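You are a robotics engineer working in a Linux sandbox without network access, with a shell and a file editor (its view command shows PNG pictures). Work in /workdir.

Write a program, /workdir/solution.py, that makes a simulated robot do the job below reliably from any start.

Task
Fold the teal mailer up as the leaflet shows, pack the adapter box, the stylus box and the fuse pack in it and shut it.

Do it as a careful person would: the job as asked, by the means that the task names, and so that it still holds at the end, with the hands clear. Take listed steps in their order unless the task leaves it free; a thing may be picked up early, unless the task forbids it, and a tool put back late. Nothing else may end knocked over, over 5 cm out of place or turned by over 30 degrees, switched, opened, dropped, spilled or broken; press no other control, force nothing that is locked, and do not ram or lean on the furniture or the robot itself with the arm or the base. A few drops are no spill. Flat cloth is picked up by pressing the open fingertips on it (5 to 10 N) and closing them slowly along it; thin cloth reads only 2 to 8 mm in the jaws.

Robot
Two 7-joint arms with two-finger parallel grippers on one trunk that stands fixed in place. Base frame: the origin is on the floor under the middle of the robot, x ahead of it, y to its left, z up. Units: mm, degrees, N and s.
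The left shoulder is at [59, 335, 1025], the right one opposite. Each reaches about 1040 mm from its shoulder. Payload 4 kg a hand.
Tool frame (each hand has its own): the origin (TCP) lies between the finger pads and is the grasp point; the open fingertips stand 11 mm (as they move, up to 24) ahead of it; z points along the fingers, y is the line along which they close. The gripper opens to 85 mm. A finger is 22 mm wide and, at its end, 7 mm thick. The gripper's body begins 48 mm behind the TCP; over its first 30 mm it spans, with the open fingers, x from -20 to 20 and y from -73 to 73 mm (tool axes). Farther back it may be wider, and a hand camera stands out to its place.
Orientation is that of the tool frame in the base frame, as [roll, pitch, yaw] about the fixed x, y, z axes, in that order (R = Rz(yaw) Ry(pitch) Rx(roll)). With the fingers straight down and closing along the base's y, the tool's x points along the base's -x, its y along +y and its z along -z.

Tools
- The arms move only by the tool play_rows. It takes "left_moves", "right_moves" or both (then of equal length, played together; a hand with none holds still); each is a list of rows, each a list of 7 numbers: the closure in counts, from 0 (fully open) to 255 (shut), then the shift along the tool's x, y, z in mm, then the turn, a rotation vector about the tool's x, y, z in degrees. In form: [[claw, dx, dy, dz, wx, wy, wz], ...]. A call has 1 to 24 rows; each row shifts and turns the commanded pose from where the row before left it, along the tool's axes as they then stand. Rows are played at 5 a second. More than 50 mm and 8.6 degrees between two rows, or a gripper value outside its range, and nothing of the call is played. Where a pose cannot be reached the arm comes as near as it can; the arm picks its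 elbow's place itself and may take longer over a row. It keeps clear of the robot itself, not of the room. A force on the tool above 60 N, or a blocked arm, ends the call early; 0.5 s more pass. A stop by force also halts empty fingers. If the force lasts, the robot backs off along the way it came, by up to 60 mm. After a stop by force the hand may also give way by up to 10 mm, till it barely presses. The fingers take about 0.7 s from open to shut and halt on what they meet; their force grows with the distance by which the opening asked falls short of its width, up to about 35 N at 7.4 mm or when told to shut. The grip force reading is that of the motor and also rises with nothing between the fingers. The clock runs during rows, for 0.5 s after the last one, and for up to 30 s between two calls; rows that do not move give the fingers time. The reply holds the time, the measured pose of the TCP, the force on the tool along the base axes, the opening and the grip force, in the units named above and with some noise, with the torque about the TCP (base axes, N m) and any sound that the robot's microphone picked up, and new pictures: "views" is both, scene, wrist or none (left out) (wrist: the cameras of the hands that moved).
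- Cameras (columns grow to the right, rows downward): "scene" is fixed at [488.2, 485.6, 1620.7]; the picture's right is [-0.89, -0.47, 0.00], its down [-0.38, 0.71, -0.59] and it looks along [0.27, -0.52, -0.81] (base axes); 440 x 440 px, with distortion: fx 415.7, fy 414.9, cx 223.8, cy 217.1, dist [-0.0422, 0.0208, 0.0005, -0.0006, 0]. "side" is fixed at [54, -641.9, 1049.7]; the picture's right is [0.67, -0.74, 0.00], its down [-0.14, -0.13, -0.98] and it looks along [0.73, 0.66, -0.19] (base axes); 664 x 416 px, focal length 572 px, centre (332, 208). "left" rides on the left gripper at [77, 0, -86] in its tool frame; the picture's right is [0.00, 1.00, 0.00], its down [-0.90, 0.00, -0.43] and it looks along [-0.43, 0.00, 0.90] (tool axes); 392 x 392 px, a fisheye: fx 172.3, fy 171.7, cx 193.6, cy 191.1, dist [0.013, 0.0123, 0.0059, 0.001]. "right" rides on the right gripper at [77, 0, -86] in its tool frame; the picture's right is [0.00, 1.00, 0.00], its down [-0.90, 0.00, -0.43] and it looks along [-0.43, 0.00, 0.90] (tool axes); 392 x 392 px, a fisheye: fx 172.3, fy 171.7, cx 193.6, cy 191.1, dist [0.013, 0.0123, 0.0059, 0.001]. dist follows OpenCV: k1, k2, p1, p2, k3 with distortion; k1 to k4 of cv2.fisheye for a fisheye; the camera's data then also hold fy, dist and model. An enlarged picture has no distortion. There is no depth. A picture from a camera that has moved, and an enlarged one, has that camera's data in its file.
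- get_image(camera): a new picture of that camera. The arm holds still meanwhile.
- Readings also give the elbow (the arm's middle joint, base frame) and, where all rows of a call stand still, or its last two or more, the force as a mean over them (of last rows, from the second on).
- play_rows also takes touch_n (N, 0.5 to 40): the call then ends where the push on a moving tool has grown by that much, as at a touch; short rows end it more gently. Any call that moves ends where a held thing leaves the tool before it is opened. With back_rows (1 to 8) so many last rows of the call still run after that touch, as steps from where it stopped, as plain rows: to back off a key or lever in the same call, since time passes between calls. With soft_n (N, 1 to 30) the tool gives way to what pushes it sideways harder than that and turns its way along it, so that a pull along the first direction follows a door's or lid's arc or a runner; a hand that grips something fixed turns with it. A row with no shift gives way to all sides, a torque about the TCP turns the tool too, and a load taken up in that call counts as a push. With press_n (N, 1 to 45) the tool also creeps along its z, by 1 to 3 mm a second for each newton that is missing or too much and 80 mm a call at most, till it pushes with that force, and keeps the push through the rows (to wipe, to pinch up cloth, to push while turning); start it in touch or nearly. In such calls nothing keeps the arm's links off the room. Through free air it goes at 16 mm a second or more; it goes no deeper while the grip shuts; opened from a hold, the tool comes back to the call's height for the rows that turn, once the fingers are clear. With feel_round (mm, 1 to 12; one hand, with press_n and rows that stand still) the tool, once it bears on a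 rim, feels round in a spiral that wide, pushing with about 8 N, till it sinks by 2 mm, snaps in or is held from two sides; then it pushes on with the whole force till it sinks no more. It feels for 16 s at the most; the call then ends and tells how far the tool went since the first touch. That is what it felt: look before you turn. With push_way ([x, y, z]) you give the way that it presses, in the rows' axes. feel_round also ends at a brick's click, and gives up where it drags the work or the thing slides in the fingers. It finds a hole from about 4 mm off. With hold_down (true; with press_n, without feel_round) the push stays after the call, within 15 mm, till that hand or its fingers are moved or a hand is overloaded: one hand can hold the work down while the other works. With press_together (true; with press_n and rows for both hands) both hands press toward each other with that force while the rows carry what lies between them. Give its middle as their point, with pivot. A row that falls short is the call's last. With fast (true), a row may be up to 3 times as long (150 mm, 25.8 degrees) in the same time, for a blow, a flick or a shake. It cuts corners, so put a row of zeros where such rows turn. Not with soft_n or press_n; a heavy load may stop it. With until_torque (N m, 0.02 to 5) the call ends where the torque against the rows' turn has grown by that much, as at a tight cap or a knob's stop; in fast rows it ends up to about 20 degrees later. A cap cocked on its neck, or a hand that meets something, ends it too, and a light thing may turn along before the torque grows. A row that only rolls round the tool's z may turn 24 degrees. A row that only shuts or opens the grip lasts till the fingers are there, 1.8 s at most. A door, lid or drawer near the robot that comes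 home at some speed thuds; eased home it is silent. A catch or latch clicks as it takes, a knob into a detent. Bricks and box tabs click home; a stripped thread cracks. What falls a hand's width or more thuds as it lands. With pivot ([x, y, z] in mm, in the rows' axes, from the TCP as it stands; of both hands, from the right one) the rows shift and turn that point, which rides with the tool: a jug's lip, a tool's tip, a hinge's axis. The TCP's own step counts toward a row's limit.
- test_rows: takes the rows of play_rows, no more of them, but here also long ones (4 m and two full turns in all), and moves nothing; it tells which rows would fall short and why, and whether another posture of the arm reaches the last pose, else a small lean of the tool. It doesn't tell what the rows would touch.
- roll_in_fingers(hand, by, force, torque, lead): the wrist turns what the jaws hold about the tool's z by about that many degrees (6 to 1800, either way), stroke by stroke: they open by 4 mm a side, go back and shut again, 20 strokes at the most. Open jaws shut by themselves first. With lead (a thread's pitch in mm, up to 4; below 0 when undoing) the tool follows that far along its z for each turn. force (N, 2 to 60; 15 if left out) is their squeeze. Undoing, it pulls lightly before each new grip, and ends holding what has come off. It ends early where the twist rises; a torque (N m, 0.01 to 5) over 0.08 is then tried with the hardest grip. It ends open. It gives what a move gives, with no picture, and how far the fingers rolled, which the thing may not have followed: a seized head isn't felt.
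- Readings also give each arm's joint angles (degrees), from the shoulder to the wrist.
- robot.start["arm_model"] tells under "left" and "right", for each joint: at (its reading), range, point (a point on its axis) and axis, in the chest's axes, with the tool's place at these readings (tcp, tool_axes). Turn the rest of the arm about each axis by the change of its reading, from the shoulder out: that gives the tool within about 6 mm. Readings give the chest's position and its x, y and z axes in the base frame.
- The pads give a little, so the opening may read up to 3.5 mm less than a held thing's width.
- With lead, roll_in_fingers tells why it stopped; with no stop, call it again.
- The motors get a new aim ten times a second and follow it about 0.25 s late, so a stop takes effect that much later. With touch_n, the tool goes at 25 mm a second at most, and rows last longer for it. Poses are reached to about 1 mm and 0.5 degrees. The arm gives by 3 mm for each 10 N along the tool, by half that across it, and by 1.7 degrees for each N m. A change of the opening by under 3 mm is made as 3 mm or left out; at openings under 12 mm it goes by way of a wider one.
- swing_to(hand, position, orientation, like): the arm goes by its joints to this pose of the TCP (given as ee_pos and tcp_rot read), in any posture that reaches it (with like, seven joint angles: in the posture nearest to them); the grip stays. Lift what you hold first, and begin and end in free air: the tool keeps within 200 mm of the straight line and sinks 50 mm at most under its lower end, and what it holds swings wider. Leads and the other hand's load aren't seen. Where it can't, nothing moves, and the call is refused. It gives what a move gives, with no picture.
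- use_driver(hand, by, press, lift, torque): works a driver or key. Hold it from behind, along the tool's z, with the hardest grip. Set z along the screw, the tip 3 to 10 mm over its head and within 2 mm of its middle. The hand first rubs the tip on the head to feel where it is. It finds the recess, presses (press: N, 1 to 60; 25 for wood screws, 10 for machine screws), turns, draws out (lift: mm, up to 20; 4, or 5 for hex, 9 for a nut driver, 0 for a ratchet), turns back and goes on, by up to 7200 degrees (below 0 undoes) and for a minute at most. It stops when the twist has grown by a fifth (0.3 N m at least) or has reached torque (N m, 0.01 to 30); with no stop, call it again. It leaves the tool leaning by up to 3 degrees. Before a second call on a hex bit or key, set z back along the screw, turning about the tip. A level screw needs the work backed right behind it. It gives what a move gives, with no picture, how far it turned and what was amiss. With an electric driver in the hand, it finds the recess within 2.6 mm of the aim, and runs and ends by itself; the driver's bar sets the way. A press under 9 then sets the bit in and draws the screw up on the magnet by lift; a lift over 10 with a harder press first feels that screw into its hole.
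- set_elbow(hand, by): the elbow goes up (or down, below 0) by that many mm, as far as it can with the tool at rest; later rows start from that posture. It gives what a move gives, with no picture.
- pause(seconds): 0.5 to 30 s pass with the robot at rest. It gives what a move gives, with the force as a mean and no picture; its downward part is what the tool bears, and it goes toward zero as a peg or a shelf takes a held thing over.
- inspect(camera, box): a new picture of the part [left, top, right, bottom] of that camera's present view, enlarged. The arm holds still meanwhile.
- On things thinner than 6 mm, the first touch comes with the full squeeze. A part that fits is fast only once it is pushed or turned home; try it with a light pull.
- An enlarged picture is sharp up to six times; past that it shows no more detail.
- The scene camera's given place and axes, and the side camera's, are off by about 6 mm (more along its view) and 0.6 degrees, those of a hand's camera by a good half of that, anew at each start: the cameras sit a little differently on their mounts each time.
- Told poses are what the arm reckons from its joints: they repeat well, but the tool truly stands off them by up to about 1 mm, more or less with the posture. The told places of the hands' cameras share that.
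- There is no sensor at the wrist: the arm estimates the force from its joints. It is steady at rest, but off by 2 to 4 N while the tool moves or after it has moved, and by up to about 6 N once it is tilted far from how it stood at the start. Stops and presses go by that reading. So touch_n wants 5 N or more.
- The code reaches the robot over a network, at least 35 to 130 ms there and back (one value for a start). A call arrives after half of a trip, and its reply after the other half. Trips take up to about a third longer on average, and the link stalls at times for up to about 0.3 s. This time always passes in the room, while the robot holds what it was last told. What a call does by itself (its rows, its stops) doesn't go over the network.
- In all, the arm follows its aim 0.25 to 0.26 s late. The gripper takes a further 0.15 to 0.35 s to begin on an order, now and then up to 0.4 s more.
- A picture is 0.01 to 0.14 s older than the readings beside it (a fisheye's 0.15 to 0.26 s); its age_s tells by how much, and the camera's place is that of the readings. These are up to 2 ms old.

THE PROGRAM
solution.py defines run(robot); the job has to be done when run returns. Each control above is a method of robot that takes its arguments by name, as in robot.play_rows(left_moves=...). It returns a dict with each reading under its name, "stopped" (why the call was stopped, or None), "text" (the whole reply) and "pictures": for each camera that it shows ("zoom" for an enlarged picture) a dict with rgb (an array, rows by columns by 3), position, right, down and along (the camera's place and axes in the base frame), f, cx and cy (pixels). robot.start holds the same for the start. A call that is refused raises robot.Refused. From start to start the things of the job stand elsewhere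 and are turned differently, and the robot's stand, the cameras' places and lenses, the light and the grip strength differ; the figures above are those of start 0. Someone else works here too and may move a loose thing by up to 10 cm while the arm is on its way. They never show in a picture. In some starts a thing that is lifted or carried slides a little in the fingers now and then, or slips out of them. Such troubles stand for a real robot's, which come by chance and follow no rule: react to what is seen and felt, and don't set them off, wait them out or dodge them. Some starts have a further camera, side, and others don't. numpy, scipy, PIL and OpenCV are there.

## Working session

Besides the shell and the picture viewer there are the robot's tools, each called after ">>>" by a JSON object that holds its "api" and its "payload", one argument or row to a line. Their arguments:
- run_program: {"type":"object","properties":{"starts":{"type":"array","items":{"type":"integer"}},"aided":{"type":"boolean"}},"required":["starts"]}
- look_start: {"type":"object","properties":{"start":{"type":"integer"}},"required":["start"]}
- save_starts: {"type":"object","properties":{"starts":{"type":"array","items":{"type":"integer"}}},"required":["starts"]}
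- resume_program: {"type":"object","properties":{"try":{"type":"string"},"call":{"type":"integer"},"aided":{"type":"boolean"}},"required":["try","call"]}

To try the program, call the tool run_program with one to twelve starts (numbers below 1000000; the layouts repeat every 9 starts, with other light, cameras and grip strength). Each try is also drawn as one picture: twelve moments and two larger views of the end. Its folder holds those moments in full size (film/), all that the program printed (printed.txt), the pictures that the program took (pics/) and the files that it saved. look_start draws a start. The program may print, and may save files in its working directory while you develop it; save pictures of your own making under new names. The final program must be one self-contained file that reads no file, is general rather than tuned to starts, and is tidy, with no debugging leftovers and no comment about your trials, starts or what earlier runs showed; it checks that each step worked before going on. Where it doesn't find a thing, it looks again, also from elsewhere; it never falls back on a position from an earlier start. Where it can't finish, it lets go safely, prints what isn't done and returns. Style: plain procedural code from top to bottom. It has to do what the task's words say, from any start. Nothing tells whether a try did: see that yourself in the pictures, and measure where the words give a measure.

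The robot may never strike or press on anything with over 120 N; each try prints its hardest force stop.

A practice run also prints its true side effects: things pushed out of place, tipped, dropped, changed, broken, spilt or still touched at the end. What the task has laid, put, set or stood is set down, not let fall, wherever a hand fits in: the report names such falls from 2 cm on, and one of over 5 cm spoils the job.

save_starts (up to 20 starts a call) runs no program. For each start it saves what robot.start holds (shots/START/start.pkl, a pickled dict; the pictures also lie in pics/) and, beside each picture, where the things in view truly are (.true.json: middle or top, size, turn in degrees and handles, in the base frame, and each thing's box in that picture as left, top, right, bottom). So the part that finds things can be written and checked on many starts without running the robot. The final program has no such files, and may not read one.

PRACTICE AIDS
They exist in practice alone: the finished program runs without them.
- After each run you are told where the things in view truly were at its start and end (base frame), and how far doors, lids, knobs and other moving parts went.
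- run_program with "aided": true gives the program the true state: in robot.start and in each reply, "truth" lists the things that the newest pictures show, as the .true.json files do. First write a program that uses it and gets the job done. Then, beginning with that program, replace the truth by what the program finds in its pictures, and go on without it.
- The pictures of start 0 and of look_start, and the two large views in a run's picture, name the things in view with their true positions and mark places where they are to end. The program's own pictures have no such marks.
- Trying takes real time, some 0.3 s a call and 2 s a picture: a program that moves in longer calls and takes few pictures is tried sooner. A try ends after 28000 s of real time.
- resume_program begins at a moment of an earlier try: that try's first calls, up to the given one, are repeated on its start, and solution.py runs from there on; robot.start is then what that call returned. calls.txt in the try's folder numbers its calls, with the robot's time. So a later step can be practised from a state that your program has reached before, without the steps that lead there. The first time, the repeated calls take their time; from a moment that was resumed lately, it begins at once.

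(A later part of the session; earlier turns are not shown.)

```bash
cd /workdir/f; cat b_see.py; cat dev.py; cat build.py; cat ds.py; cat env.py
```

```text
# ---------------------------------------------------------------- the blank: hinged panels of 3 mm card

def rectangle(u0, u1, v0, v1):
    return [(u0, v0), (u1, v0), (u1, v1), (u0, v1)]


def blank_panels():
    """name: (parent, point on the hinge, axis that it folds about, outline), for the flat blank."""
    panels = {
        'bottom': (None, None, None, rectangle(-51.5, 51.5, -93.5, 93.5)),
        'front wall': ('bottom', (-51.5, 0), V, rectangle(-114.5, -51.5, -90, 90)),
        'back wall': ('bottom', (51.5, 0), -V, rectangle(51.5, 114.5, -90, 90)),
        'lid': ('back wall', (114.5, 0), -V, rectangle(114.5, 214, -81.5, 81.5)),
        'tuck flap': ('lid', (214, 0), -V, [(214, -76), (249, -76), (264.5, -69.5), (271, -54), (271, 54),
                                            (264.5, 69.5), (249, 76), (214, 76)])}
    ear = [(55, 90), (55, 132), (58, 136), (93, 136), (109, 110), (110, 90)]
    wing = [(116, 81.5), (120, 97), (135, 116), (158, 135), (188, 135), (206, 81.5)]
    for s in SIDES:
        side = HAND[s] + ' '
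        for name, parent, hinge, outline in (
                ('lid wing', 'lid', 81.5, wing),
                ('back ear', 'back wall', 90, ear),
                ('front ear', 'front wall', 90, [(-u, v) for u, v in ear]),
                ('outer wall', 'bottom', 93.5, rectangle(-53, 53, 93.5, 156.5)),
                ('wall top', side + 'outer wall', 156.5, rectangle(-49, 49, 156.5, 163.5)),
                ('inner wall', side + 'wall top', 163.5, [(-49, 163.5), (49, 163.5), (46, 224), (-46, 224)])):
            panels[side + name] = parent, (0, s * hinge), s * U, [(u, s * v) for u, v in outline]
    return panels


PANELS = blank_panels()


def place_panel(name, points, angles):
    """Where points of a panel of the flat blank lie in the mailer's frame at these hinge angles."""
    while PANELS[name][0]:
        parent, hinge, axis, _ = PANELS[name]
        points = (points - [*hinge, 1.5]) @ turn(axis, angles[name]).T + [*hinge, 1.5]
        name = parent
    return points


def corners():
    return to_base(np.vstack([place_panel(name, np.c_[panel[3], np.full(len(panel[3]), 1.5)], S.angle)
                              for name, panel in PANELS.items()]))


# ---------------------------------------------------------------- cameras

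def project(camera, points):
    x, y, z = ((np.atleast_2d(points) - camera['position']) @ np.array([camera[k] for k in ('right', 'down', 'along')]).T).T
    if camera.get('model') == 'fisheye':
        radius = np.hypot(x, y) + 1e-9
        angle = np.arctan2(radius, z)
        scale = angle * np.polyval([*camera['dist'][::-1], 1], angle ** 2) / radius
    else:
        scale = 1 / np.maximum(z, 1e-3)
    return np.c_[camera['cx'] + camera['f'] * x * scale, camera['cy'] + camera.get('fy', camera['f']) * y * scale]


def lens_of(s):
    """The hand camera's data for where the hand is now."""
    camera = dict(S.robot.start['pictures'][HAND[s]])
    start = S.robot.start
    change = measured(s)[1] @ Rotation.from_euler('xyz', start[HAND[s] + '_tcp_rot'], degrees=True).as_matrix().T
    camera['position'] = measured(s)[0] + change @ (camera['position'] - np.array(start[HAND[s] + '_ee_pos']))
    camera.update({key: change @ camera[key] for key in ('right', 'down', 'along')})
    return camera


def take_picture(s, points=None, margin=6):
    """A picture from a hand's camera: the whole view, or the enlarged part round these points."""
    if points is None:
        picture = call('get_image', camera=HAND[s])['pictures'][HAND[s]]
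    else:
        camera = lens_of(s)
        size = len(camera['rgb'])
        pixels = project(camera, points)
        middle, half = (pixels.min(0) + pixels.max(0)) / 2, min(np.ptp(pixels, axis=0).max() / 2 + margin, size / 3)
        middle = np.clip(middle, half, size - half)
        box = np.r_[middle - half, middle + half].round().astype(int).tolist()
        picture = call('inspect', camera=HAND[s], box=box)['pictures']['zoom']
    return dict(picture, side=s, hands={side: measured(side, gap_of(side)) for side in SIDES})


SURVEY = ((600, 190, 1010, -140, 5), (570, 190, 960, 0, 22))      # fingertips' x, y to the side, z; azimuth, lean


def survey_pose(s, x, y, height, azimuth, lean):
    z, tool_x = aim(azimuth * s - S.yaw, lean)
    return tool_pose(to_mailer([x, y * s, height]), z, tool_x, 85)




# ================================================================ development only
import pickle, zlib, base64, builtins, time, sys, copy
STUB = True
RESUME = None
STOP_AFTER = None
D = SimpleNamespace(n=0, truth={}, pics=[], checks={}, done=[], t0=time.time(), skip=[])
def log(*a): builtins.print(*a, file=open('log.txt', 'a'))
def print(*a):
    log('PRINT', *a); builtins.print(*a)
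def I(x): return ','.join(str(int(round(float(k)))) for k in x)
def note(r):
    for t in r.get('truth') or []: D.truth[t['name'].replace('teal mailer ', '')] = t
def short(n): return ''.join(w[0] for w in n.split()) if ' ' in n else n
def tangles(): return {n: t['now'] for n, t in D.truth.items() if 'now' in t}
_call = call
def call(control, **a):
    f = sys._getframe(1); names = []
    while f and len(names) < 2:
        if f.f_code.co_name not in ('play', 'move', 'swing', 'enter', '<lambda>', 'dwell', 'take_picture', '<listcomp>', 'repeat', 'fold'): names.append(f'{f.f_code.co_name}:{f.f_lineno}')
        f = f.f_back
    before = tangles(); D.n += 1
    try: r = _call(control, **a)
    except S.robot.Refused as e:
        log(f'#{D.n} REFUSED', control, names, e); raise
    note(r)
    t = f"#{D.n} {S.reading['clock']:.0f}s {control[:5]} {names[0]}"
    for s in SIDES:
        if HAND[s] + '_moves' in a or a.get('hand') == HAND[s]:
            p = measured(s)[0]; q = np.abs(S.reading[HAND[s] + '_joint angles']); room = min((np.array([175, 126, 175, 145, 175, 117, 175]) - q).min(), q[3])
            t += f" {HAND[s][0]} {I(to_mailer(p))} F {I(force(s) @ turn(UP, S.yaw))} w{gap_of(s):.0f}" + (f" TIGHT {I(S.reading[HAND[s] + '_joint angles'])}" if room < 6 else '')
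    if r['stopped']: t += ' STOP ' + r['stopped'][11:75]
    for k in r:
        if 'reach' in k or k == 'heard': t += f' <{k}={r[k]}>'
    if control == 'swing_to' and np.abs(np.array(a['like']) - S.reading[a['hand'] + '_joint angles']).max() > 15: t += f" WANTED {I(a['like'])} GOT {I(S.reading[a['hand'] + '_joint angles'])}"
    t += ' | ' + ' '.join(f'{short(n)}={v:.0f}' for n, v in tangles().items() if abs(v - before.get(n, 0)) > 2)
    log(t); return r
_take = take_picture
def take_picture(s, *a, **k):
    p = _take(s, *a, **k)
    f = sys._getframe(1); names = []
    while f: names.append(f.f_code.co_name); f = f.f_back
    q = dict(p); q['rgb'] = cv2.imencode('.png', p['rgb'])[1]
    D.pics.append(dict(picture=q, call=D.n, stack=names[:6], truth=copy.deepcopy(D.truth), fresh=[t['name'] for t in S.reading.get('truth') or []], state=state(True), hinges=getattr(D, 'hinges', ())))
    return p
def state(light=False): return copy.deepcopy({k: v for k, v in vars(S).items() if k not in ('robot', 'reading') and not (light and k == 'views')})
def true_pose():
    m = D.truth['teal mailer']; return np.array(m['centre'][:2]), wrap(m['yaw'] + 90, 180)
def true_item(name):
    t = D.truth[name]; return np.array(t['centre'], float) - [0, 0, 8], t['yaw']
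def compare(tag):
    if 'teal mailer' not in D.truth: return
    c, y = true_pose(); T = tangles()
    log(f'   {tag} at {S.origin.round(1)} {S.yaw:.1f} err {(S.origin[:2] - c).round(1)} {S.yaw - y:.1f} tilt {D.truth["teal mailer"].get("tilt")} |', ' '.join(f'{short(n)}={v:.0f}' + (f'({S.angle[n]:.0f})' if abs(S.angle[n] - v) > 2 else '') for n, v in T.items() if abs(v) > 2 or abs(S.angle[n]) > 3))
if STUB:
    def set_table_height(z): log('   table', z); S.origin = np.r_[S.origin[:2], z]
    def from_truth():
        c, S.yaw = true_pose(); S.origin = np.r_[c, S.origin[2]]; S.angle.update(tangles())
    def survey():
        S.origin, S.yaw, S.felt, S.angle = np.array([600., 0, 740]), 0., False, {n: 0. for n in PANELS}
        from_truth()
        for place in SURVEY:
            for s in SIDES: swing(s, [survey_pose(s, *place)])
            for s in SIDES: take_picture(s); take_picture(s, corners())
        for s in SIDES: watch(s)
        for s in SIDES: take_picture(s)
        look()
        for s in SIDES: call('get_image', camera='scene') if s > 0 else None
        S.item = {n: true_item(n) for n in ITEMS}
        c = true_pose()[0]
        S.edge, S.edge_yaw = np.array([522. if abs(c[1] - 56) < 3 else 485. if abs(c[1] + 29) < 3 else 479., 0, 740]), 0.
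    def look(hinges=()):
        for s in sorted(S.watching): take_picture(s, corners())
        from_truth()
    def find_item(name):
        for s in sorted(S.watching): take_picture(s)
        S.item[name] = true_item(name); log('   item', name, I(to_mailer(S.item[name][0])), S.item[name][1] - S.yaw, D.truth[name]['tilt'])
    def look_at_item(s, name):
        take_picture(s, S.item[name][0] + np.array([[70, 70, 8], [-70, 70, 8], [70, -70, 8], [-70, -70, 8]])); S.item[name] = true_item(name); return True
    def is_bare(picture, shape, own): return shape[0][1] < 310
_look = look
def look(hinges=()):
    D.hinges = hinges; r = _look(hinges); compare('look'); D.hinges = (); return r
class Halt(BaseException): pass
def checkpointed(f, label):
    def g(*a, **k):
        name = label(*a); top = not getattr(D, 'depth', 0)
        if top and name in D.skip: D.skip.remove(name); D.done.append(name); return
        if top:
            log(f'=== {name} (call {D.n})'); D.checks[D.n] = (state(), list(D.done), D.truth.copy(), dict(S.reading, pictures=None, truth=None))
        D.depth = getattr(D, 'depth', 0) + 1
        try: f(*a, **k)
        finally: D.depth -= 1
        if top:
            D.done.append(name)
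            if STOP_AFTER and STOP_AFTER in name: raise Halt
    return g
repeat = checkpointed(repeat, lambda *a: a[0]); pack = checkpointed(pack, lambda n: 'pack ' + n); survey = checkpointed(survey, lambda: 'survey')
_begin = begin
def begin(robot):
    _begin(robot); note(robot.start); S.origin, S.yaw = np.array([600., 0, 740]), 0.
    if RESUME:
        start, D.n, (st, D.skip, truth, reading) = pickle.loads(zlib.decompress(base64.b64decode(RESUME)))
        S.robot = Again(robot, start); vars(S).update(st); S.reading = reading; D.truth = truth
class Again:
    def __init__(s, r, start): s.r = r; s.start = start
    def __getattr__(s, k): return getattr(s.r, k)
_run = run
def run(robot):
    try: _run(robot)
    except Halt: pass
    finally:
        open('dev.pkl', 'wb').write(pickle.dumps(dict(start=S.robot.start, pics=D.pics, checks=D.checks)))
        compare('end'); builtins.print('calls', D.n, 'clock', S.reading['clock'], 'real', round(time.time() - D.t0), 'last', D.done[-1:])
#!/usr/bin/env python3
# build.py [final] [vision] [stop=NAME] [RUNDIR:call] [extra.py]
import sys,pickle,zlib,base64,glob
F='/workdir/f/'
src=''.join(open(F+n).read() for n in ('a_core.py','b_see.py','c_steps.py'))
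if 'final' not in sys.argv:
    dev=open(F+'dev.py').read()
    for a in sys.argv[1:]:
        if a=='vision': dev=dev.replace('STUB = True','STUB = False')
        elif a.startswith('stop='): dev=dev.replace('STOP_AFTER = None','STOP_AFTER = '+repr(a[5:]))
        elif a.endswith('.py'): dev+=open(a).read()
        elif ':' in a:
            t,c=a.split(':'); d=pickle.load(open(glob.glob(f'/workdir/runs/{t}*')[0]+'/dev.pkl','rb'))
            dev=dev.replace('RESUME = None','RESUME = '+repr(base64.b64encode(zlib.compress(pickle.dumps((d['start'],int(c),d['checks'][int(c)]))))))
    src+=dev
open('/workdir/solution.py','w').write(src); print(len(src),'bytes',src.count('\n'),'lines')
import pickle,cv2,numpy as np,glob
from PIL import Image
def load(run):
    d=pickle.load(open(glob.glob(f'/workdir/runs/{run}*')[0]+'/dev.pkl','rb'))
    for p in d['pics']: p['picture']['rgb']=cv2.imdecode(p['picture']['rgb'],1)
    return d
def sheet(ims,cols=4,name='m',labels=None,size=None):
    ims=[np.ascontiguousarray(i if size is None else cv2.resize(i,(size,size),interpolation=cv2.INTER_AREA)) for i in ims]
    for i,l in zip(ims,labels or []): cv2.putText(i,l,(2,12),0,.42,(255,0,0),1,cv2.LINE_AA)
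    while len(ims)%cols: ims.append(ims[0]*0)
    Image.fromarray(np.vstack([np.hstack(ims[i:i+cols]) for i in range(0,len(ims),cols)])).save(f'/workdir/v/{name}.png')
import sys; sys.path.insert(0,'/workdir/f')
from ds import *
exec(''.join(open('/workdir/f/'+n).read() for n in ('a_core.py','b_see.py','c_steps.py')))
np.set_printoptions(precision=1,suppress=True,linewidth=200)
def tpose(p):
    m=p['truth']['teal mailer']; return np.array([*m['centre'][:2],740.]),wrap(m['yaw']+90,180)
def tang(p): return {**{n:0. for n in PANELS},**{n:t['now'] for n,t in p['truth'].items() if 'now' in t}}
```

```bash
cd /workdir/f; cat c_steps.py
```

```text
# ---------------------------------------------------------------- holding the mailer, and repeating a step

HOLDS = {   # u, v toward the hand's own side, z, azimuth, lean, camera on the upper side, opening, force
    'lid': (165, 40, 2, -55, 40, 1, 85, 35),
    'side panel': (0, 146, 2, -90, 45, 1, 74, 45),
    'bottom, wide': (4, 35, 2, 0, 28, 1, 60, 40),
    'bottom': (4, 22, 2, 0, 28, 1, 45, 40),
    'bottom, narrow': (4, 42, 2, 0, 26, 1, 0, 40),
    'front rim': (-63, 55, 63, 0, 10, -1, 40, 20),
    'side rim': (-12, 110, 60.5, -90, 18, -1, 50, 30),
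}


def hold_way(s, place):
    u, v, height, azimuth, lean, upper, gap, _ = HOLDS[place]
    z, x = aim(azimuth * s, lean)
    tip, behind = np.array([u, v * s, height]), -unit([z[0], z[1], 0])
    return [tool_pose(tip + 12 * behind * (up > 50) + up * UP, z, upper * x, gap, corner=-UP) for up in (98, 28, 7, 0)]


def hold(s, place):
    """Press the mailer down with the fingertips, and keep pressing."""
    if S.hold == (s, place):
        return
    release()
    for _ in range(TRIES):
        way = hold_way(s, place)
        enter(s, way)
        move(s, way[:1])
        look()
        if np.linalg.norm(hold_way(s, place)[0][0] - way[0][0]) < 10:
            break
    way = hold_way(s, place)
    move(s, way[:3])
    move(s, way[3:], mm=3)
    S.hold = s, place
    move(s, way[3:] * 5, press_n=HOLDS[place][-1], push_way=(-UP @ way[3][1]).tolist(), hold_down=True)
    look()


def release():
    if S.hold:
        s, S.hold = S.hold[0], None
        move(s, [shifted(S.aim[s], up=50)])
        S.aim[s] = measured(s)
        watch(s)


def free_hands():
    return [s for s in SIDES if not (S.hold and S.hold[0] == s)]


def recover():
    """After a stop: put down what is carried, get both hands off the work and look on."""
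    if S.carried:
        put_down()
    for s in free_hands():
        if s not in S.watching:
            back_off(s)
            watch(s)
    release()


def repeat(what, done, act, hinges=()):
    """Do a step until it is seen to be done.  `hinges` are those that it may turn."""
    for _ in range(TRIES):
        if done():
            return
        try:
            act()
            for s in free_hands():
                watch(s)
        except Blocked as trouble:
            print(f'Stopped while trying to {what}: {trouble}')
            recover()
        look(hinges)
    if not done():
        raise Unfinished(what)


def part(s, name):
    return f'{HAND[s]} {name}'


def fold(name, least, act, also=()):
    """Fold a part until it stays at `least` degrees or more."""
    repeat(f'fold the {name}', lambda: S.angle[name] >= least, act, (name, *also))


# ---------------------------------------------------------------- laying the blank at the table's edge

def on_table(point):
    """A point's distance from the table's front edge, and its place along that edge."""
    return (np.asarray(point) - S.edge) @ turn(UP, S.edge_yaw)[:, :2]


def lies_square():
    """Whether the blank lies along the edge with its front wall overhanging, and the table's height has been felt."""
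    return S.felt and 64 < on_table(S.origin)[0] < 102 and abs(S.yaw - S.edge_yaw) < 5


def square_way():
    """Where two fingertips start and end to push the side panels' edges: +1 or -1 for the edges, starts, end."""
    skew = S.yaw - S.edge_yaw
    c, sn = cos_sin(skew)
    depth, drift = on_table(S.origin)[0], 96 * abs(sn) + 4       # turning it also shifts it by `drift`
    rear = 1 if depth - drift > 68 else -1
    goal = min(np.clip(590 - S.edge[0], 72, 95), depth - drift) if rear > 0 else max(106, depth + drift)
    end = goal + rear * 55.4
    middle, along = on_table(to_base([48.4 * rear, 0, 0]))
    starts = {}
    for s in SIDES:
        clear = middle - 182 * s * sn / c + rear * (16 + 11 * abs(sn / c))
        starts[s] = np.array([rear * max(rear * clear, rear * end + 6), along + 182 * s])
    return rear, starts, end


def table_point(depth, along):
    return np.r_[(S.edge + turn(UP, S.edge_yaw) @ [depth, along, 0])[:2], S.origin[2]]


def push_square():
    release()
    make_room(lambda: [(table_point(*start), (34, 32), S.edge_yaw) for start in square_way()[1].values()])
    rear, starts, end = square_way()

    def finger(s, depth, height):
        z, x = aim(S.edge_yaw - S.yaw - 90 * s, 10)
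        return tool_pose(to_mailer(table_point(depth, starts[s][1])) + (height + 1.9) * UP, z, -x, 0)

    def both(depth, height):
        return {s: finger(s, depth(s), height) for s in SIDES}

    for s in SIDES:
        enter(s, [finger(s, starts[s][0], 10), finger(s, end, 0)])
    at_start = lambda s: starts[s][0]
    play([both(at_start, 60), both(at_start, 9)])
    if rear > 0:
        feel_table(both(at_start, -5))
    play([both(at_start, 0.4)] * 2, mm=3)
    far = rear * max(rear * starts[s][0] for s in SIDES)
    play([both(lambda s: rear * min(rear * depth, rear * starts[s][0]), 0.4)
          for depth in np.linspace(far, end, int(abs(far - end) / 7) + 2)[1:]])
    play([both(lambda s: end + 4 * rear, height) for height in (5, 60)])


def feel_table(poses):
    """Press both hands' shut fingertips a little on the table and take its height from where they stop."""
    play([poses] * 3, mm=3)
    tips = [position + axes[:, 2] * tip_ahead(0) - axes[:, 0] * np.sign(axes[2, 0]) * 11
            for position, axes, _ in map(measured, SIDES)]
    heights = [tip[2] for tip in tips]
    if min(force(s)[2] for s in SIDES) > 4 and np.ptp(heights) < 2.2:
        S.felt = True
        set_table_height(np.mean(heights))


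def work_zones(s):
    """The parts of the table that the fingers come down on while folding, when hand s starts."""
    return [(to_base([0, 0, 0]), (124, 564), S.yaw), (to_base([178, 140 * s, 0]), (56, 76), S.yaw)]


# ---------------------------------------------------------------- folding

def lift_edge(s, pad, radius, top, depth, sink):
    """Lift a flat panel's free edge by friction: an open finger presses on the card's cut edge and follows its arc.

    pad(d, height) is the pose with the pad d mm past the edge.
    """
    move(s, [pad(-14, 60), pad(-9, 20), pad(-7, 6)])
    move(s, [pad(-5.5, -sink)] * 2, mm=3)
    for _ in range(4):
        move(s, [pad(depth, -sink)], mm=3)
        lag = -s * (to_mailer(S.aim[s][0]) - to_mailer(measured(s)[0]))[1]
        if lag > 4.3:
            break
        depth += max(2, 2 * (5 - lag))

    def on_arc(angle, push, up=0):
        c, sn = cos_sin(angle)
        return pad(depth - (1 - push) * lag + radius * (1 - c) - 1.5 * sn, radius * sn - sink + up)

    angles = [angle for angle in (3, 6, 10, 14, 19, 25, 32, 40, 48, 56) if angle < top - 3] + [top] * 9
    move(s, [on_arc(angle, np.interp(angle, [25, 48, 60], [1, 0.6, 0.4])) for angle in angles])
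    move(s, [on_arc(top, -1.5, 5), on_arc(top, -4, 5)])


def wing_pad(s, v, height, tilt=3, gap=85, opening=None):
    z, x = aim(0, 15)
    tilted = turn(U, -tilt * s)
    return tool_pose([173, s * v, height], tilted @ z, tilted @ x, gap, s * V, -UP, opening)


def on_wing(s, angle, radius, gap, opening=None):
    c, sn = cos_sin(angle)
    return wing_pad(s, 81.5 + radius * c + 1.5 * sn, 1.5 + radius * sn - 1.5 * c, 35, gap, opening)


def about_back_hinge(pose, angles):
    hinge, axis = to_base([51.5, 0, 1.5]), turn(UP, S.yaw) @ -V
    return [(hinge + turn(axis, angle) @ (pose[0] - hinge), turn(axis, angle) @ pose[1], pose[2]) for angle in angles]


def lift_lid(s):
    """Pinch a wing and swing the lid up by it, so that the lid stays high enough for a finger to pass under."""
    hold(-s, 'lid')
    pinch = on_wing(s, 55, 25, 3, opening=0)
    enter(s, [wing_pad(s, 165, 60), wing_pad(s, 130, 0), *about_back_hinge(pinch, (0, 30, 60, 90, 45))])
    if S.angle[part(s, 'lid wing')] < 17:
        lift_edge(s, lambda depth, height: wing_pad(s, 135 - depth, height), 53.5, 54, depth=7, sink=0.3)
    move(s, [wing_pad(s, v, height, 35, 50) for v, height in ((146, 50), (144, 7), (132, 7))])
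    move(s, [on_wing(s, 33, 42, 50), on_wing(s, 45, 33, 50), on_wing(s, 55, 25, 50)], mm=6)
    move(s, [on_wing(s, 55, 25, 30)] * 2 + [on_wing(s, 55, 25, 12)] * 2 + [pinch] * 4)
    if gap_of(s) < 1.2:
        move(s, [shifted(pinch, opening=35)] * 3 + [shifted(pinch, back=60, opening=35)])
        return
    S.angle[part(s, 'lid wing')] = 55
    release()
    look()
    hold(-s, 'side panel')
    move(s, about_back_hinge(pinch, [*range(6, 91, 6), *range(82, 43, -8)]))
    loose = shifted(S.aim[s], opening=35)
    move(s, [loose] * 3 + [shifted(loose, back=60), shifted(loose, back=60, left=70 * s)])


def side_stick(s, u, v, height, heading, dip):
    """Shut fingers that point in from the side."""
    c, sn = cos_sin(heading)
    level, down = cos_sin(dip)
    return tool_pose([u, s * v, height], [sn * level, -s * c * level, -down], np.array([c, s * sn, 0]), 0, corner=-U)


def on_back_wall(s, angle):
    c, sn = cos_sin(angle)
    over = ramp(angle, 90, 120)
    height = 1.5 + 47 * sn - 2.5 * c + 4 * ramp(angle, 90, 140)
    return side_stick(s, 51.5 + 47 * c + 2.5 * sn, 55 - 35 * over, height, -10, 28 + 22 * over)


def fold_back_wall(s):
    hold(-s, 'side panel')
    at = lambda *places: [side_stick(s, *place) for place in places]
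    under = at((150, 215, 110, 20, 27), (172, 170, 46, 20, 27), (172, 65, 42, 20, 27))
    upright = at((115, 62, 42, 8, 26), (80, 55, 43, -5, 26), (60, 55, 44, -10, 28))
    over = [on_back_wall(s, angle) for angle in (*range(90, 139, 6), 147, 156, 163, 168)]
    away = [on_back_wall(s, angle) for angle in range(158, 87, -10)]
    away += at((80, 55, 44, -10, 28), (95, 170, 70, -10, 28), (95, 220, 120, -10, 28))
    enter(s, under + upright + over + away)
    move(s, under)
    move(s, upright, mm=10)
    move(s, over)
    dwell(6)
    move(s, away)


def front_stick(s, u, height, lean=45):
    return tool_pose([u, -45 * s, height], aim(-15 * s, lean)[0], s * V, 0)


def on_front_wall(s, angle):
    c, sn = cos_sin(angle)
    return front_stick(s, -51.5 - 47 * c - 7.5 * sn, 1.5 + 47 * sn - 7.5 * c, 45 - 12 * ramp(angle, 90, 130))


def fold_front_wall(s):
    """Shut fingers come up from below the table's edge, under the overhanging wall."""
    repeat('lay the blank at the table edge', lies_square, push_square)
    hold(-s, 'side panel')
    under = [front_stick(s, u, height) for u, height in ((-150, 30), (-145, -14), (-106, -26))]
    over = [front_stick(s, -106, height) for height in (-18, -10, -2, 4, 8)]
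    over += [on_front_wall(s, angle) for angle in (*range(26, 139, 8), 147, 155, 160, 165)]
    away = [on_front_wall(s, angle) for angle in range(158, 79, -11)] + [front_stick(s, -100, 80)]
    enter(s, under + over + away)
    move(s, under)
    move(s, over)
    dwell(6)
    move(s, away)


EAR_WAYS = {    # tip of the inner finger: outward of the ear's hinge, inward of the wall, opening
    1: ((70, -30, 32), (32, -30, 32), (32, -5, 32), (27, 12, 32), (14, 25, 32), (0, 28, 32), (-14, 24, 32),
        (-23, 21, 32), (-24, 12, 22)),
    -1: ((70, -26, 34), (38, -26, 34), (38, -5, 34), (33, 10, 34), (22, 23, 34), (8, 29, 34), (-4, 29, 34),
         (-14, 25, 30), (-18, 15, 19), (-19, 8, 10)),
}


def at_ear(s, end, wall, outward, inward, gap):
    heading, dip, height = (18, 23, 28 + 12 * ramp(outward, 10, 70)) if end > 0 else (0, 58, 22)
    c, sn = cos_sin(wall)
    along, inside = np.array([end * c, 0, sn]), np.array([-end * sn, 0, c])
    (ahead, aside), (level, down) = cos_sin(heading), cos_sin(dip)
    tip = [end * 51.5, s * (90 + outward), 1.5] + inside * inward + along * height
    return tool_pose(tip, (-s * V * ahead - inside * aside) * level - along * down, along if end > 0 else s * V, gap,
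                     finger=inside)


def fold_ear(s, end, place):
    """One finger sweeps the ear round while the other backs its wall; `end` is +1 at the back, -1 at the front."""
    hold(-s, place)
    way = [at_ear(s, end, 85 if k < 3 else 89, *tip) for k, tip in enumerate(EAR_WAYS[end])]
    come = [shifted(way[0], up=60, back=40), *way[:2]]
    away = way[7:4:-1] + [shifted(way[5], up=10, back=60), shifted(way[5], up=50, back=70, left=50 * s)]
    enter(s, come + way[2:] + away)
    move(s, come)
    move(s, way[2:] + way[-1:] * (14 if end > 0 else 2), mm=10)
    move(s, away, mm=20)


def side_pad(s, v, height, tilt, gap, u, lean, finger=-1):
    """Fingers that close across a side wall, placed by the inner (-1) or the outer (+1) pad."""
    z, x = aim(0, lean)
    tilted = turn(U, -s * tilt)
    return tool_pose([u, s * v, height], tilted @ z, tilted @ x, gap, finger * s * V, -UP if lean else None)


def side_end_height(s):
    return place_panel(part(s, 'inner wall'), np.array([[0, 224 * s, 1.5]]), S.angle)[0, 2]


def lift_side(s, place):
    hold(-s, place)
    pad = lambda depth, height: side_pad(s, 224 - depth, height, 3, 85, -27, 0, finger=1)
    enter(s, [pad(-14, 60), pad(0, 0), pad(40, 60)])
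    lift_edge(s, pad, 64, 64, depth=6, sink=1.5)


def roll_side(s, place):
    """Raise the side wall, roll its inner half over the ears and press it down until its tabs click into the slots."""
    hold(-s, place)
    at = lambda *places: [side_pad(s, *place) for place in places]
    twice = lambda poses: [pose for pose in poses for _ in range(2)]
    arc = lambda angle, radius, *rest: (93.5 + radius * cos_sin(angle)[0], 1.5 + radius * cos_sin(angle)[1], *rest)
    if S.angle[part(s, 'outer wall')] < 35:
        come = at((245, 60, 35, 0, 0, 0), (243, 7, 35, 0, 0, 0), (212, 7, 35, 0, 0, 0))
        upright = at(arc(8, 116, 35, 0, 0, 0), arc(15, 114, 35, 0, 0, 4), arc(25, 112, 35, 0, 0, 8),
                     arc(35, 110, 35, 0, 0, 12), arc(50, 108, 32, 20, 0, 16), arc(65, 108, 28, 40, 0, 22),
                     arc(80, 106, 25, 58, 0, 28), arc(95, 103, 25, 58, 2, 32))
        flat = at((68, 94, 25, 56, 4, 35), (58, 82, 25, 50, 6, 35), (56, 70, 25, 45, 8, 35))
    else:
        come = at((95, 135, 25, 85, 2, 35), (85, 100, 25, 85, 2, 35))
        upright = at((70, 84, 25, 85, 4, 35))
        flat = at((62, 80, 25, 66, 6, 35), (58, 76, 25, 52, 6, 35), (56, 70, 25, 45, 8, 35))
    down = at((57, 56, 21, 42, 10, 35), (59, 42, 16, 38, 12, 35), (63, 31, 11, 33, 14, 35))
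    across = at((70, 28, 7, 26, 15, 35), (77, 28, 3, 19, 16, 35))
    shut = at((81, 29, 1, 19, 16, 35), (85, 32, 0, 11, 16, 35), (85, 32, 0, 11, 16, 35))
    home = at((87, 18, -2, 11, 18, 35), *[(88.5, height, -3, 11, 20, 35) for height in (4, -4, -8, -12, -16)])
    enter(s, come + upright + flat + down + across + shut + home + [shifted(home[1], back=70)])
    S.heard.clear()
    move(s, come)
    move(s, upright, mm=15)
    move(s, twice(flat), mm=10)
    move(s, twice(down), mm=8)
    move(s, twice(across), mm=5)
    move(s, twice(shut), mm=4)
    move(s, home[:2], mm=4)
    for pose in home[2:]:
        move(s, [pose], mm=3)
        if force(s)[2] > (36 if clicked() else 45):
            break
    rest = measured(s)
    move(s, [rest] + [shifted(rest, opening=28)] * 3 + [shifted(rest, back=70, opening=28)])
< truncated lines 363-372 >
... panel', lambda: latched() or side_end_height(s) > 17,
           lambda: lift_side(s, place), hinges)
    repeat(f'lock the {HAND[s]} side wall', latched, lambda: roll_side(s, place), hinges)


def wing_stick(s, u, v, height=122):
    level, down = cos_sin(20)
    return tool_pose([u, s * v, height], [0, -s * level, -down], UP, 0)


def flatten_wing(s):
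    """Press the pinched wing back flat, out of the side wall's way."""
    hold(-s, 'front rim')
    outside = wing_stick(s, 10, 200, 150)
    enter(s, [outside, wing_stick(s, 66, 112), outside])
    move(s, [outside, wing_stick(s, 15, 112)])
    move(s, [wing_stick(s, 66, 112)] * 6, mm=8)
    move(s, [wing_stick(s, 25, 112), outside])


def fold_box():
    repeat('lay the blank at the table edge', lies_square, push_square)
    s = S.first = -1 if S.origin[1] >= 0 else 1
    wing = part(s, 'lid wing')
    make_room(lambda: work_zones(s))
    repeat('lift the lid', lambda: S.angle['back wall'] + S.angle['lid'] / 2 > 27, lambda: lift_lid(s),
           ('back wall', 'lid', wing))
    fold('back wall', 82, lambda: fold_back_wall(s), ('lid', wing))
    fold('front wall', 82, lambda: fold_front_wall(s))
    for side, place in ((s, 'bottom, wide'), (-s, 'bottom')):
        fold(part(side, 'back ear'), 80, lambda: fold_ear(side, 1, place), ('back wall',))
        fold(part(side, 'front ear'), 80, lambda: fold_ear(side, -1, place), ('front wall',))
    fold_side(-s, 'bottom, narrow')
    repeat(f'flatten the {wing}', lambda: S.angle[wing] < 12, lambda: flatten_wing(s), (wing,))
    fold_side(s, 'front rim')
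    release()


# ---------------------------------------------------------------- packing

SLOTS = {'adapter box': 1, 'stylus box': -1, 'fuse pack': 0}       # side of the box that each one goes to


def overlap(first, second):
    """Whether two rectangles (centre, size, yaw) on the table overlap."""
    shapes = [(tuple(map(float, centre[:2])), tuple(map(float, size)), float(yaw)) for centre, size, yaw in (first, second)]
    return cv2.rotatedRectangleIntersection(*shapes)[0] != cv2.INTERSECT_NONE


def outline_of(name):
    centre, yaw = S.item[name]
    return centre, ITEMS[name], yaw


def others(name):
    return [outline_of(other) for other in S.item if other != name]


def side_of(name):
    return 1 if to_mailer(S.item[name][0])[1] > 0 else -1


def item_pose(centre, azimuth, lean, height, width, opening):
    """Fingers over a point, the camera toward `azimuth` (base frame) and the tips leaning away from the camera."""
    z, x = aim(azimuth - S.yaw + 180, lean)
    tip = np.r_[to_mailer(centre)[:2], height + 11 * abs(cos_sin(lean)[1])]
    return tool_pose(tip, z, -x, width, opening=opening)


def fingers_fit(name, azimuth, width):
    """Whether the opened fingers clear the neighbours when they come down on both sides of an item."""
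    zone = S.item[name][0], (30, width + 46), azimuth
    return not any(overlap(zone, other) for other in others(name))


def pick_up(s, name, azimuth, lean, width, depth):
    """Look closely at an item from above, take it and lift it.  Tells whether it is in the fingers."""
    centre, yaw = S.item[name]
    move(s, [item_pose(centre, azimuth, lean, 90, width, 85)])
    if not look_at_item(s, name):
        return False
    moved, turned = S.item[name][0] - centre, wrap(S.item[name][1] - yaw, 180)
    if np.linalg.norm(moved) > 15 or abs(turned) > 15:
        return False
    at = lambda height, opening: item_pose(centre + moved, azimuth + turned, lean, height, width, opening)
    opening = min(85, width + 15)
    move(s, [at(60, opening), at(24, opening)])
    if move(s, [at(depth, opening)], mm=5, touch_n=12):
        move(s, [at(60, opening)])
        return False
    move(s, [at(depth, width - 8)] * 3)
    if not width - 5 < gap_of(s) < width + 2:
        move(s, [at(depth, opening)] * 3 + [at(60, opening)])
        return False
    S.carried = s, name
    move(s, [at(depth + 24, width - 8)], mm=12)
    return True


def set_down(s, pose, opening):
    """Lower what the hand carries until it stands, at most to the given pose, and open the fingers."""
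    move(s, [pose], mm=4, touch_n=8)
    S.carried = None
    move(s, [shifted(S.aim[s], opening=opening)] * 3)


def put_down():
    """After a stop with an item in hand: lower it onto what is below, unless it has already slipped out."""
    s, name = S.carried
    if S.reading[HAND[s] + '_gripper_force'] > 10 and gap_of(s) > ITEMS[name][1] - 5:
        set_down(s, shifted(S.aim[s], up=S.origin[2] + 10 - S.aim[s][0][2]), gap_of(s) + 8)
    S.carried = None


def relocate(name, spot, yaw, via=()):
    """Take an item in whichever grip suits the arm and stand it at `spot`, its long side along `yaw`."""
    s = side_of(name)
    centre, now = S.item[name]
    change = wrap(yaw - now, 180)
    choices = []
    for quarter in range(4):
        azimuth, width = now + 90 * quarter, ITEMS[name][1 - quarter % 2]
        for lean in (7, -15, -25):
            inward = cos_sin(azimuth - S.yaw)[1] * s < -0.6          # the camera would sweep the raised lid
            if fingers_fit(name, azimuth, width) and not (inward and via):
                at = lambda point, turned, height: item_pose(point, azimuth + turned, lean, height, width, width - 8)
                carry = [at(point, change * (k + 1) / (len(via) + 1), 27) for k, point in enumerate((*via, spot))]
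                way = [at(centre, 0, 90), at(centre, 0, 3), *carry, at(spot, change, 1)]
                room = max([room for room, _ in postures(s, round_trip(s, way))], default=-90)
                choices.append((min(room, 20) - 0.1 * abs(lean) - 0.1 * width, azimuth, lean, width, way))
    if not choices:
        raise Blocked(f'no room for the fingers beside the {name}')
    _, azimuth, lean, width, way = max(choices, key=lambda choice: choice[0])
    enter(s, way)
    if pick_up(s, name, azimuth, lean, width, 3):
        move(s, way[2:-1] + [shifted(way[-1], up=12)])
        set_down(s, way[-1], min(85, width + 14))
        S.item[name] = spot, yaw
        move(s, [shifted(S.aim[s], up=85)])


def make_room(zones):
    """Move every item that lies in one of the rectangles zones() to the nearest bare place outside them."""
    for name in ITEMS:
        def clear_of(shape):
            return not any(overlap(shape, zone) for zone in zones())

        def clear_away():
            centre, yaw = S.item[name]
            blank = to_base([78, 0, 0]), (400, 290), S.yaw
            steps = sorted(((u, v) for u in range(-120, 181, 15) for v in range(-120, 121, 15)), key=np.linalg.norm)
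            picture = take_picture(side_of(name))
            for step in steps:
                spot = centre + [*step, 0]
                around = spot, np.add(ITEMS[name], (24, 56)), S.yaw + 90
                taken = zones() + work_zones(1) + work_zones(-1) + others(name) + [blank]
                if not any(overlap(around, shape) for shape in taken) and is_bare(picture, around, outline_of(name)):
                    return relocate(name, spot, S.yaw + 90)
            raise Blocked(f'no bare place for the {name}')

        repeat(f'move the {name} out of the way', lambda: clear_of(outline_of(name)),
               lambda: (release(), clear_away(), find_item(name)))


def in_box(u, v, height, width, opening):
    return item_pose(to_base([u, v, 0]), S.yaw + 180, 7, height, width, opening)


def packing_way(name):
    """Azimuth of the grip, and the poses that take an item round the lid to the box's side with the camera turning
    from outward, by way of ahead, to the robot."""
    s, (centre, yaw), width = side_of(name), S.item[name], ITEMS[name][1]
    azimuth = wrap(yaw - 70 * s, 180) + 70 * s
    u, v, _ = to_mailer(centre)
    at = lambda u, v, azimuth, height: item_pose(to_base([u, v * s, 0]), azimuth, 7, height, width, width - 8)
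    return azimuth, [item_pose(centre, azimuth, 7, 90, width, 85), item_pose(centre, azimuth, 7, 3, width, width),
                     at(u, max(250, s * v), azimuth, 30), at(-10, 250, S.yaw, 30), at(-10, 250, S.yaw - 90 * s, 30),
                     at(-10, 170, S.yaw - 160 * s, 88), in_box(3, 24 * SLOTS[name], 88, width, width - 8),
                     in_box(3, 24 * SLOTS[name], 5, width, width - 8)]


def easy_to_pack(name):
    s = side_of(name)
    azimuth, way = packing_way(name)
    rooms = [room for room, _ in postures(s, round_trip(s, way))]
    return fingers_fit(name, azimuth, ITEMS[name][1]) and max(rooms, default=-90) > 8


def fetch(name):
    """Bring an item that the hand cannot take upright to where a side panel has lain."""
    s = side_of(name)
    u, v, _ = to_mailer(S.item[name][0])
    relocate(name, to_base([-5, 215 * s, 0]), S.yaw + 90, via=[to_base([u, s * max(240, s * v), 0])])


def put_in(name):
    s, slot, width = side_of(name), SLOTS[name], ITEMS[name][1]
    azimuth, way = packing_way(name)
    depth = 2.5 if slot else 6.5            # the middle one is taken higher, so that the fingers pass its neighbours
    enter(s, way)
    if not pick_up(s, name, azimuth, 7, width, depth):
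        return
    move(s, way[2:-2])
    look()
    move(s, [in_box(3, 24 * slot, height, width, width - 8) for height in (88, 30)])
    set_down(s, in_box(3, 24 * slot, depth + (2 if slot else 6), width, width - 8), width + 6)
    S.item[name] = to_base([3, (55 if slot else 0) * slot, 3]), S.yaw
    move(s, [in_box(3, 22 * slot, 32, width, width + 6)])
    if slot:                                # shut fingers slide it to the side wall, where the open hand has no room
        beside = slot * (7.5 - width / 2)
        move(s, [in_box(3, beside, 30, 0, 0)] * 5 + [in_box(3, beside, 7, 0, 0)], mm=10)
        move(s, [in_box(3, v * slot, height, 0, 0) for v, height in ((19, 7), (14, 8), (10, 30))], mm=8)
    move(s, [shifted(S.aim[s], up=70)])


def is_packed(name):
    u, v, height = to_mailer(S.item[name][0])
    return abs(u) < 40 and abs(v) < 75 and height < 25


def pack(name):
    def step():
        if easy_to_pack(name):
            put_in(name)
        else:
            fetch(name)
        for s in SIDES:
            watch(s)

    for _ in range(2 * TRIES):
        if is_packed(name):
            S.packed.append(name)
            return
        try:
            step()
        except Blocked as trouble:
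            print(f'Stopped while packing the {name}: {trouble}')
            recover()
        look()
        find_item(name)
    raise Unfinished(f'pack the {name}')


# ---------------------------------------------------------------- shutting the lid

def at_tuck(s, angle, gap, v=56, u=51, opening=None):
    c, sn = cos_sin(angle)
    along = np.array([-sn, 0, c])
    return tool_pose([u, s * v, 164] + 38 * along, -s * V - 0.15 * along, along, gap, opening=opening)


def fold_tuck(s):
    """Pinch the tuck flap from the side and roll it over."""
    hold(-s, 'front rim')
    now = max(0, S.angle['tuck flap'])
    hinge = place_panel('lid', np.array([[214, 0, 1.5]]), S.angle)[0, 0]
    come = [at_tuck(s, now, 40, 170, hinge), at_tuck(s, now, 40, u=hinge)]
    over = [at_tuck(s, angle, 3, opening=0) for angle in (*np.arange(now, 121, 8), 124)]
    away = [at_tuck(s, angle, 3, opening=0) for angle in range(116, 70, -8)]
    away += [at_tuck(s, 74, 26)] * 3 + [at_tuck(s, 74, 26, 180)]
    enter(s, come + over + away)
    move(s, come + [at_tuck(s, now, 3, u=hinge, opening=0)] * 4)
    move(s, over)
    dwell(3)
    move(s, away)


def on_raised_wing(s, angle):
    c, sn = cos_sin(angle)
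    return wing_stick(s, 53 - 42 * sn + 12 * c, 85.3 + 42 * c + 1.5 * sn)


def fold_wing(s):
    hold(-s, 'front rim')
    come = [wing_stick(s, 85, 200, 150), wing_stick(s, 85, 125)]
    over = [on_raised_wing(s, angle) for angle in (*range(0, 153, 8), 156, 158)]
    away = [on_raised_wing(s, angle) for angle in range(148, 80, -12)] + [wing_stick(s, 10, 200, 150)]
    enter(s, come + over + away)
    move(s, come + over)
    dwell(5)
    move(s, away)


def on_lid(angle, radius, off=1.5):
    """A point `off` over the lid's middle plane, `radius` from its hinge, when it is `angle` from upright."""
    c, sn = cos_sin(angle)
    return np.array([51.5 - radius * sn + off * c, 0, 64.5 + radius * c + off * sn])


def at_lid(s, angle, radius, lean, gap=85, off=1.5):
    return tool_pose(on_lid(angle, radius, off) + 15 * s * V, aim(0, lean)[0], s * V, gap, finger=U)


def lid_clamp(s, angle, tuck):
    """One fingertip on the lid and the other on the tuck flap, which it bends to `tuck`."""
    c, sn = cos_sin(angle + tuck)
    span = on_lid(angle, 66) - on_lid(angle, 99.5, 0) - [-30 * sn + 1.5 * c, 0, 30 * c + 1.5 * sn]
    return at_lid(s, angle, 66, np.degrees(np.arctan2(span[2], span[0])), np.linalg.norm(span))


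def press_lid(s):
    """Tip the lid with one finger, draw the tuck flap in with the other so that it passes inside the front wall, and
    press the lid home."""
    hold(-s, 'side rim')
    start = np.clip(S.angle['lid'] - 6, 0, 46)
    tipped = lambda angle, **options: at_lid(s, angle, 84 - angle * 18 / 52, -10 * ramp(angle, 24, 52), **options)
    come = [shifted(tipped(start, off=15), back=65), tipped(start, off=14)]
    tip = [tipped(angle) for angle in (*np.arange(start, 49, 8), 52)]
    clamp = [tipped(52, gap=60)] * 3 + [lid_clamp(s, 52, tuck) for tuck in (72, 82, 92, 102, 110, 117) for _ in range(2)]
    lower = [lid_clamp(s, angle, tuck) for angle, tuck in ((55, 117), (58, 117), (61, 116), (64, 114), (68, 110))]
    loosen = [at_lid(s, 68, 66, lean, gap) for lean, gap in ((20, 48), (16, 56), (12, 64), (10, 70))]
    home = [at_lid(s, angle, 70, lean, 70) for angle, lean in ((74, 0), (80, -6), (86, -8))]
    enter(s, come + tip + clamp + lower + loosen + home)
    move(s, come)
    rest = force(s)
    for first in range(0, len(tip), 3):
        move(s, tip[first:first + 3])
        if np.linalg.norm(force(s) - rest) > 12:
            move(s, [shifted(S.aim[s], back=60)])
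            raise Blocked('a wing has caught on a side wall')
    move(s, clamp)
    move(s, lower)
    move(s, loosen + home)
    move(s, [at_lid(s, angle, 70, -8, 70) for angle in (90, 92)], mm=2.5)
    dwell(3)
    move(s, [at_lid(s, 90, 70, -8, 70, off=60)])


def shut_box():
    s = S.first
    fold('tuck flap', 60, lambda: fold_tuck(s), ('lid',))
    for side in (s, -s):
        fold(part(side, 'lid wing'), 84, lambda: fold_wing(side), ('lid',))
    repeat('shut the lid', lambda: S.angle['lid'] > 85 and S.angle['tuck flap'] > 82, lambda: press_lid(-s),
           ('lid', 'tuck flap'))
    release()


# ---------------------------------------------------------------- the job

def run(robot):
    begin(robot)
    try:
        survey()
        fold_box()
        for name in ITEMS:
            pack(name)
        shut_box()
        print('The mailer is folded, packed and shut.')
    except (Unfinished, Blocked) as trouble:
        print('Not done:', trouble)
        recover()
```

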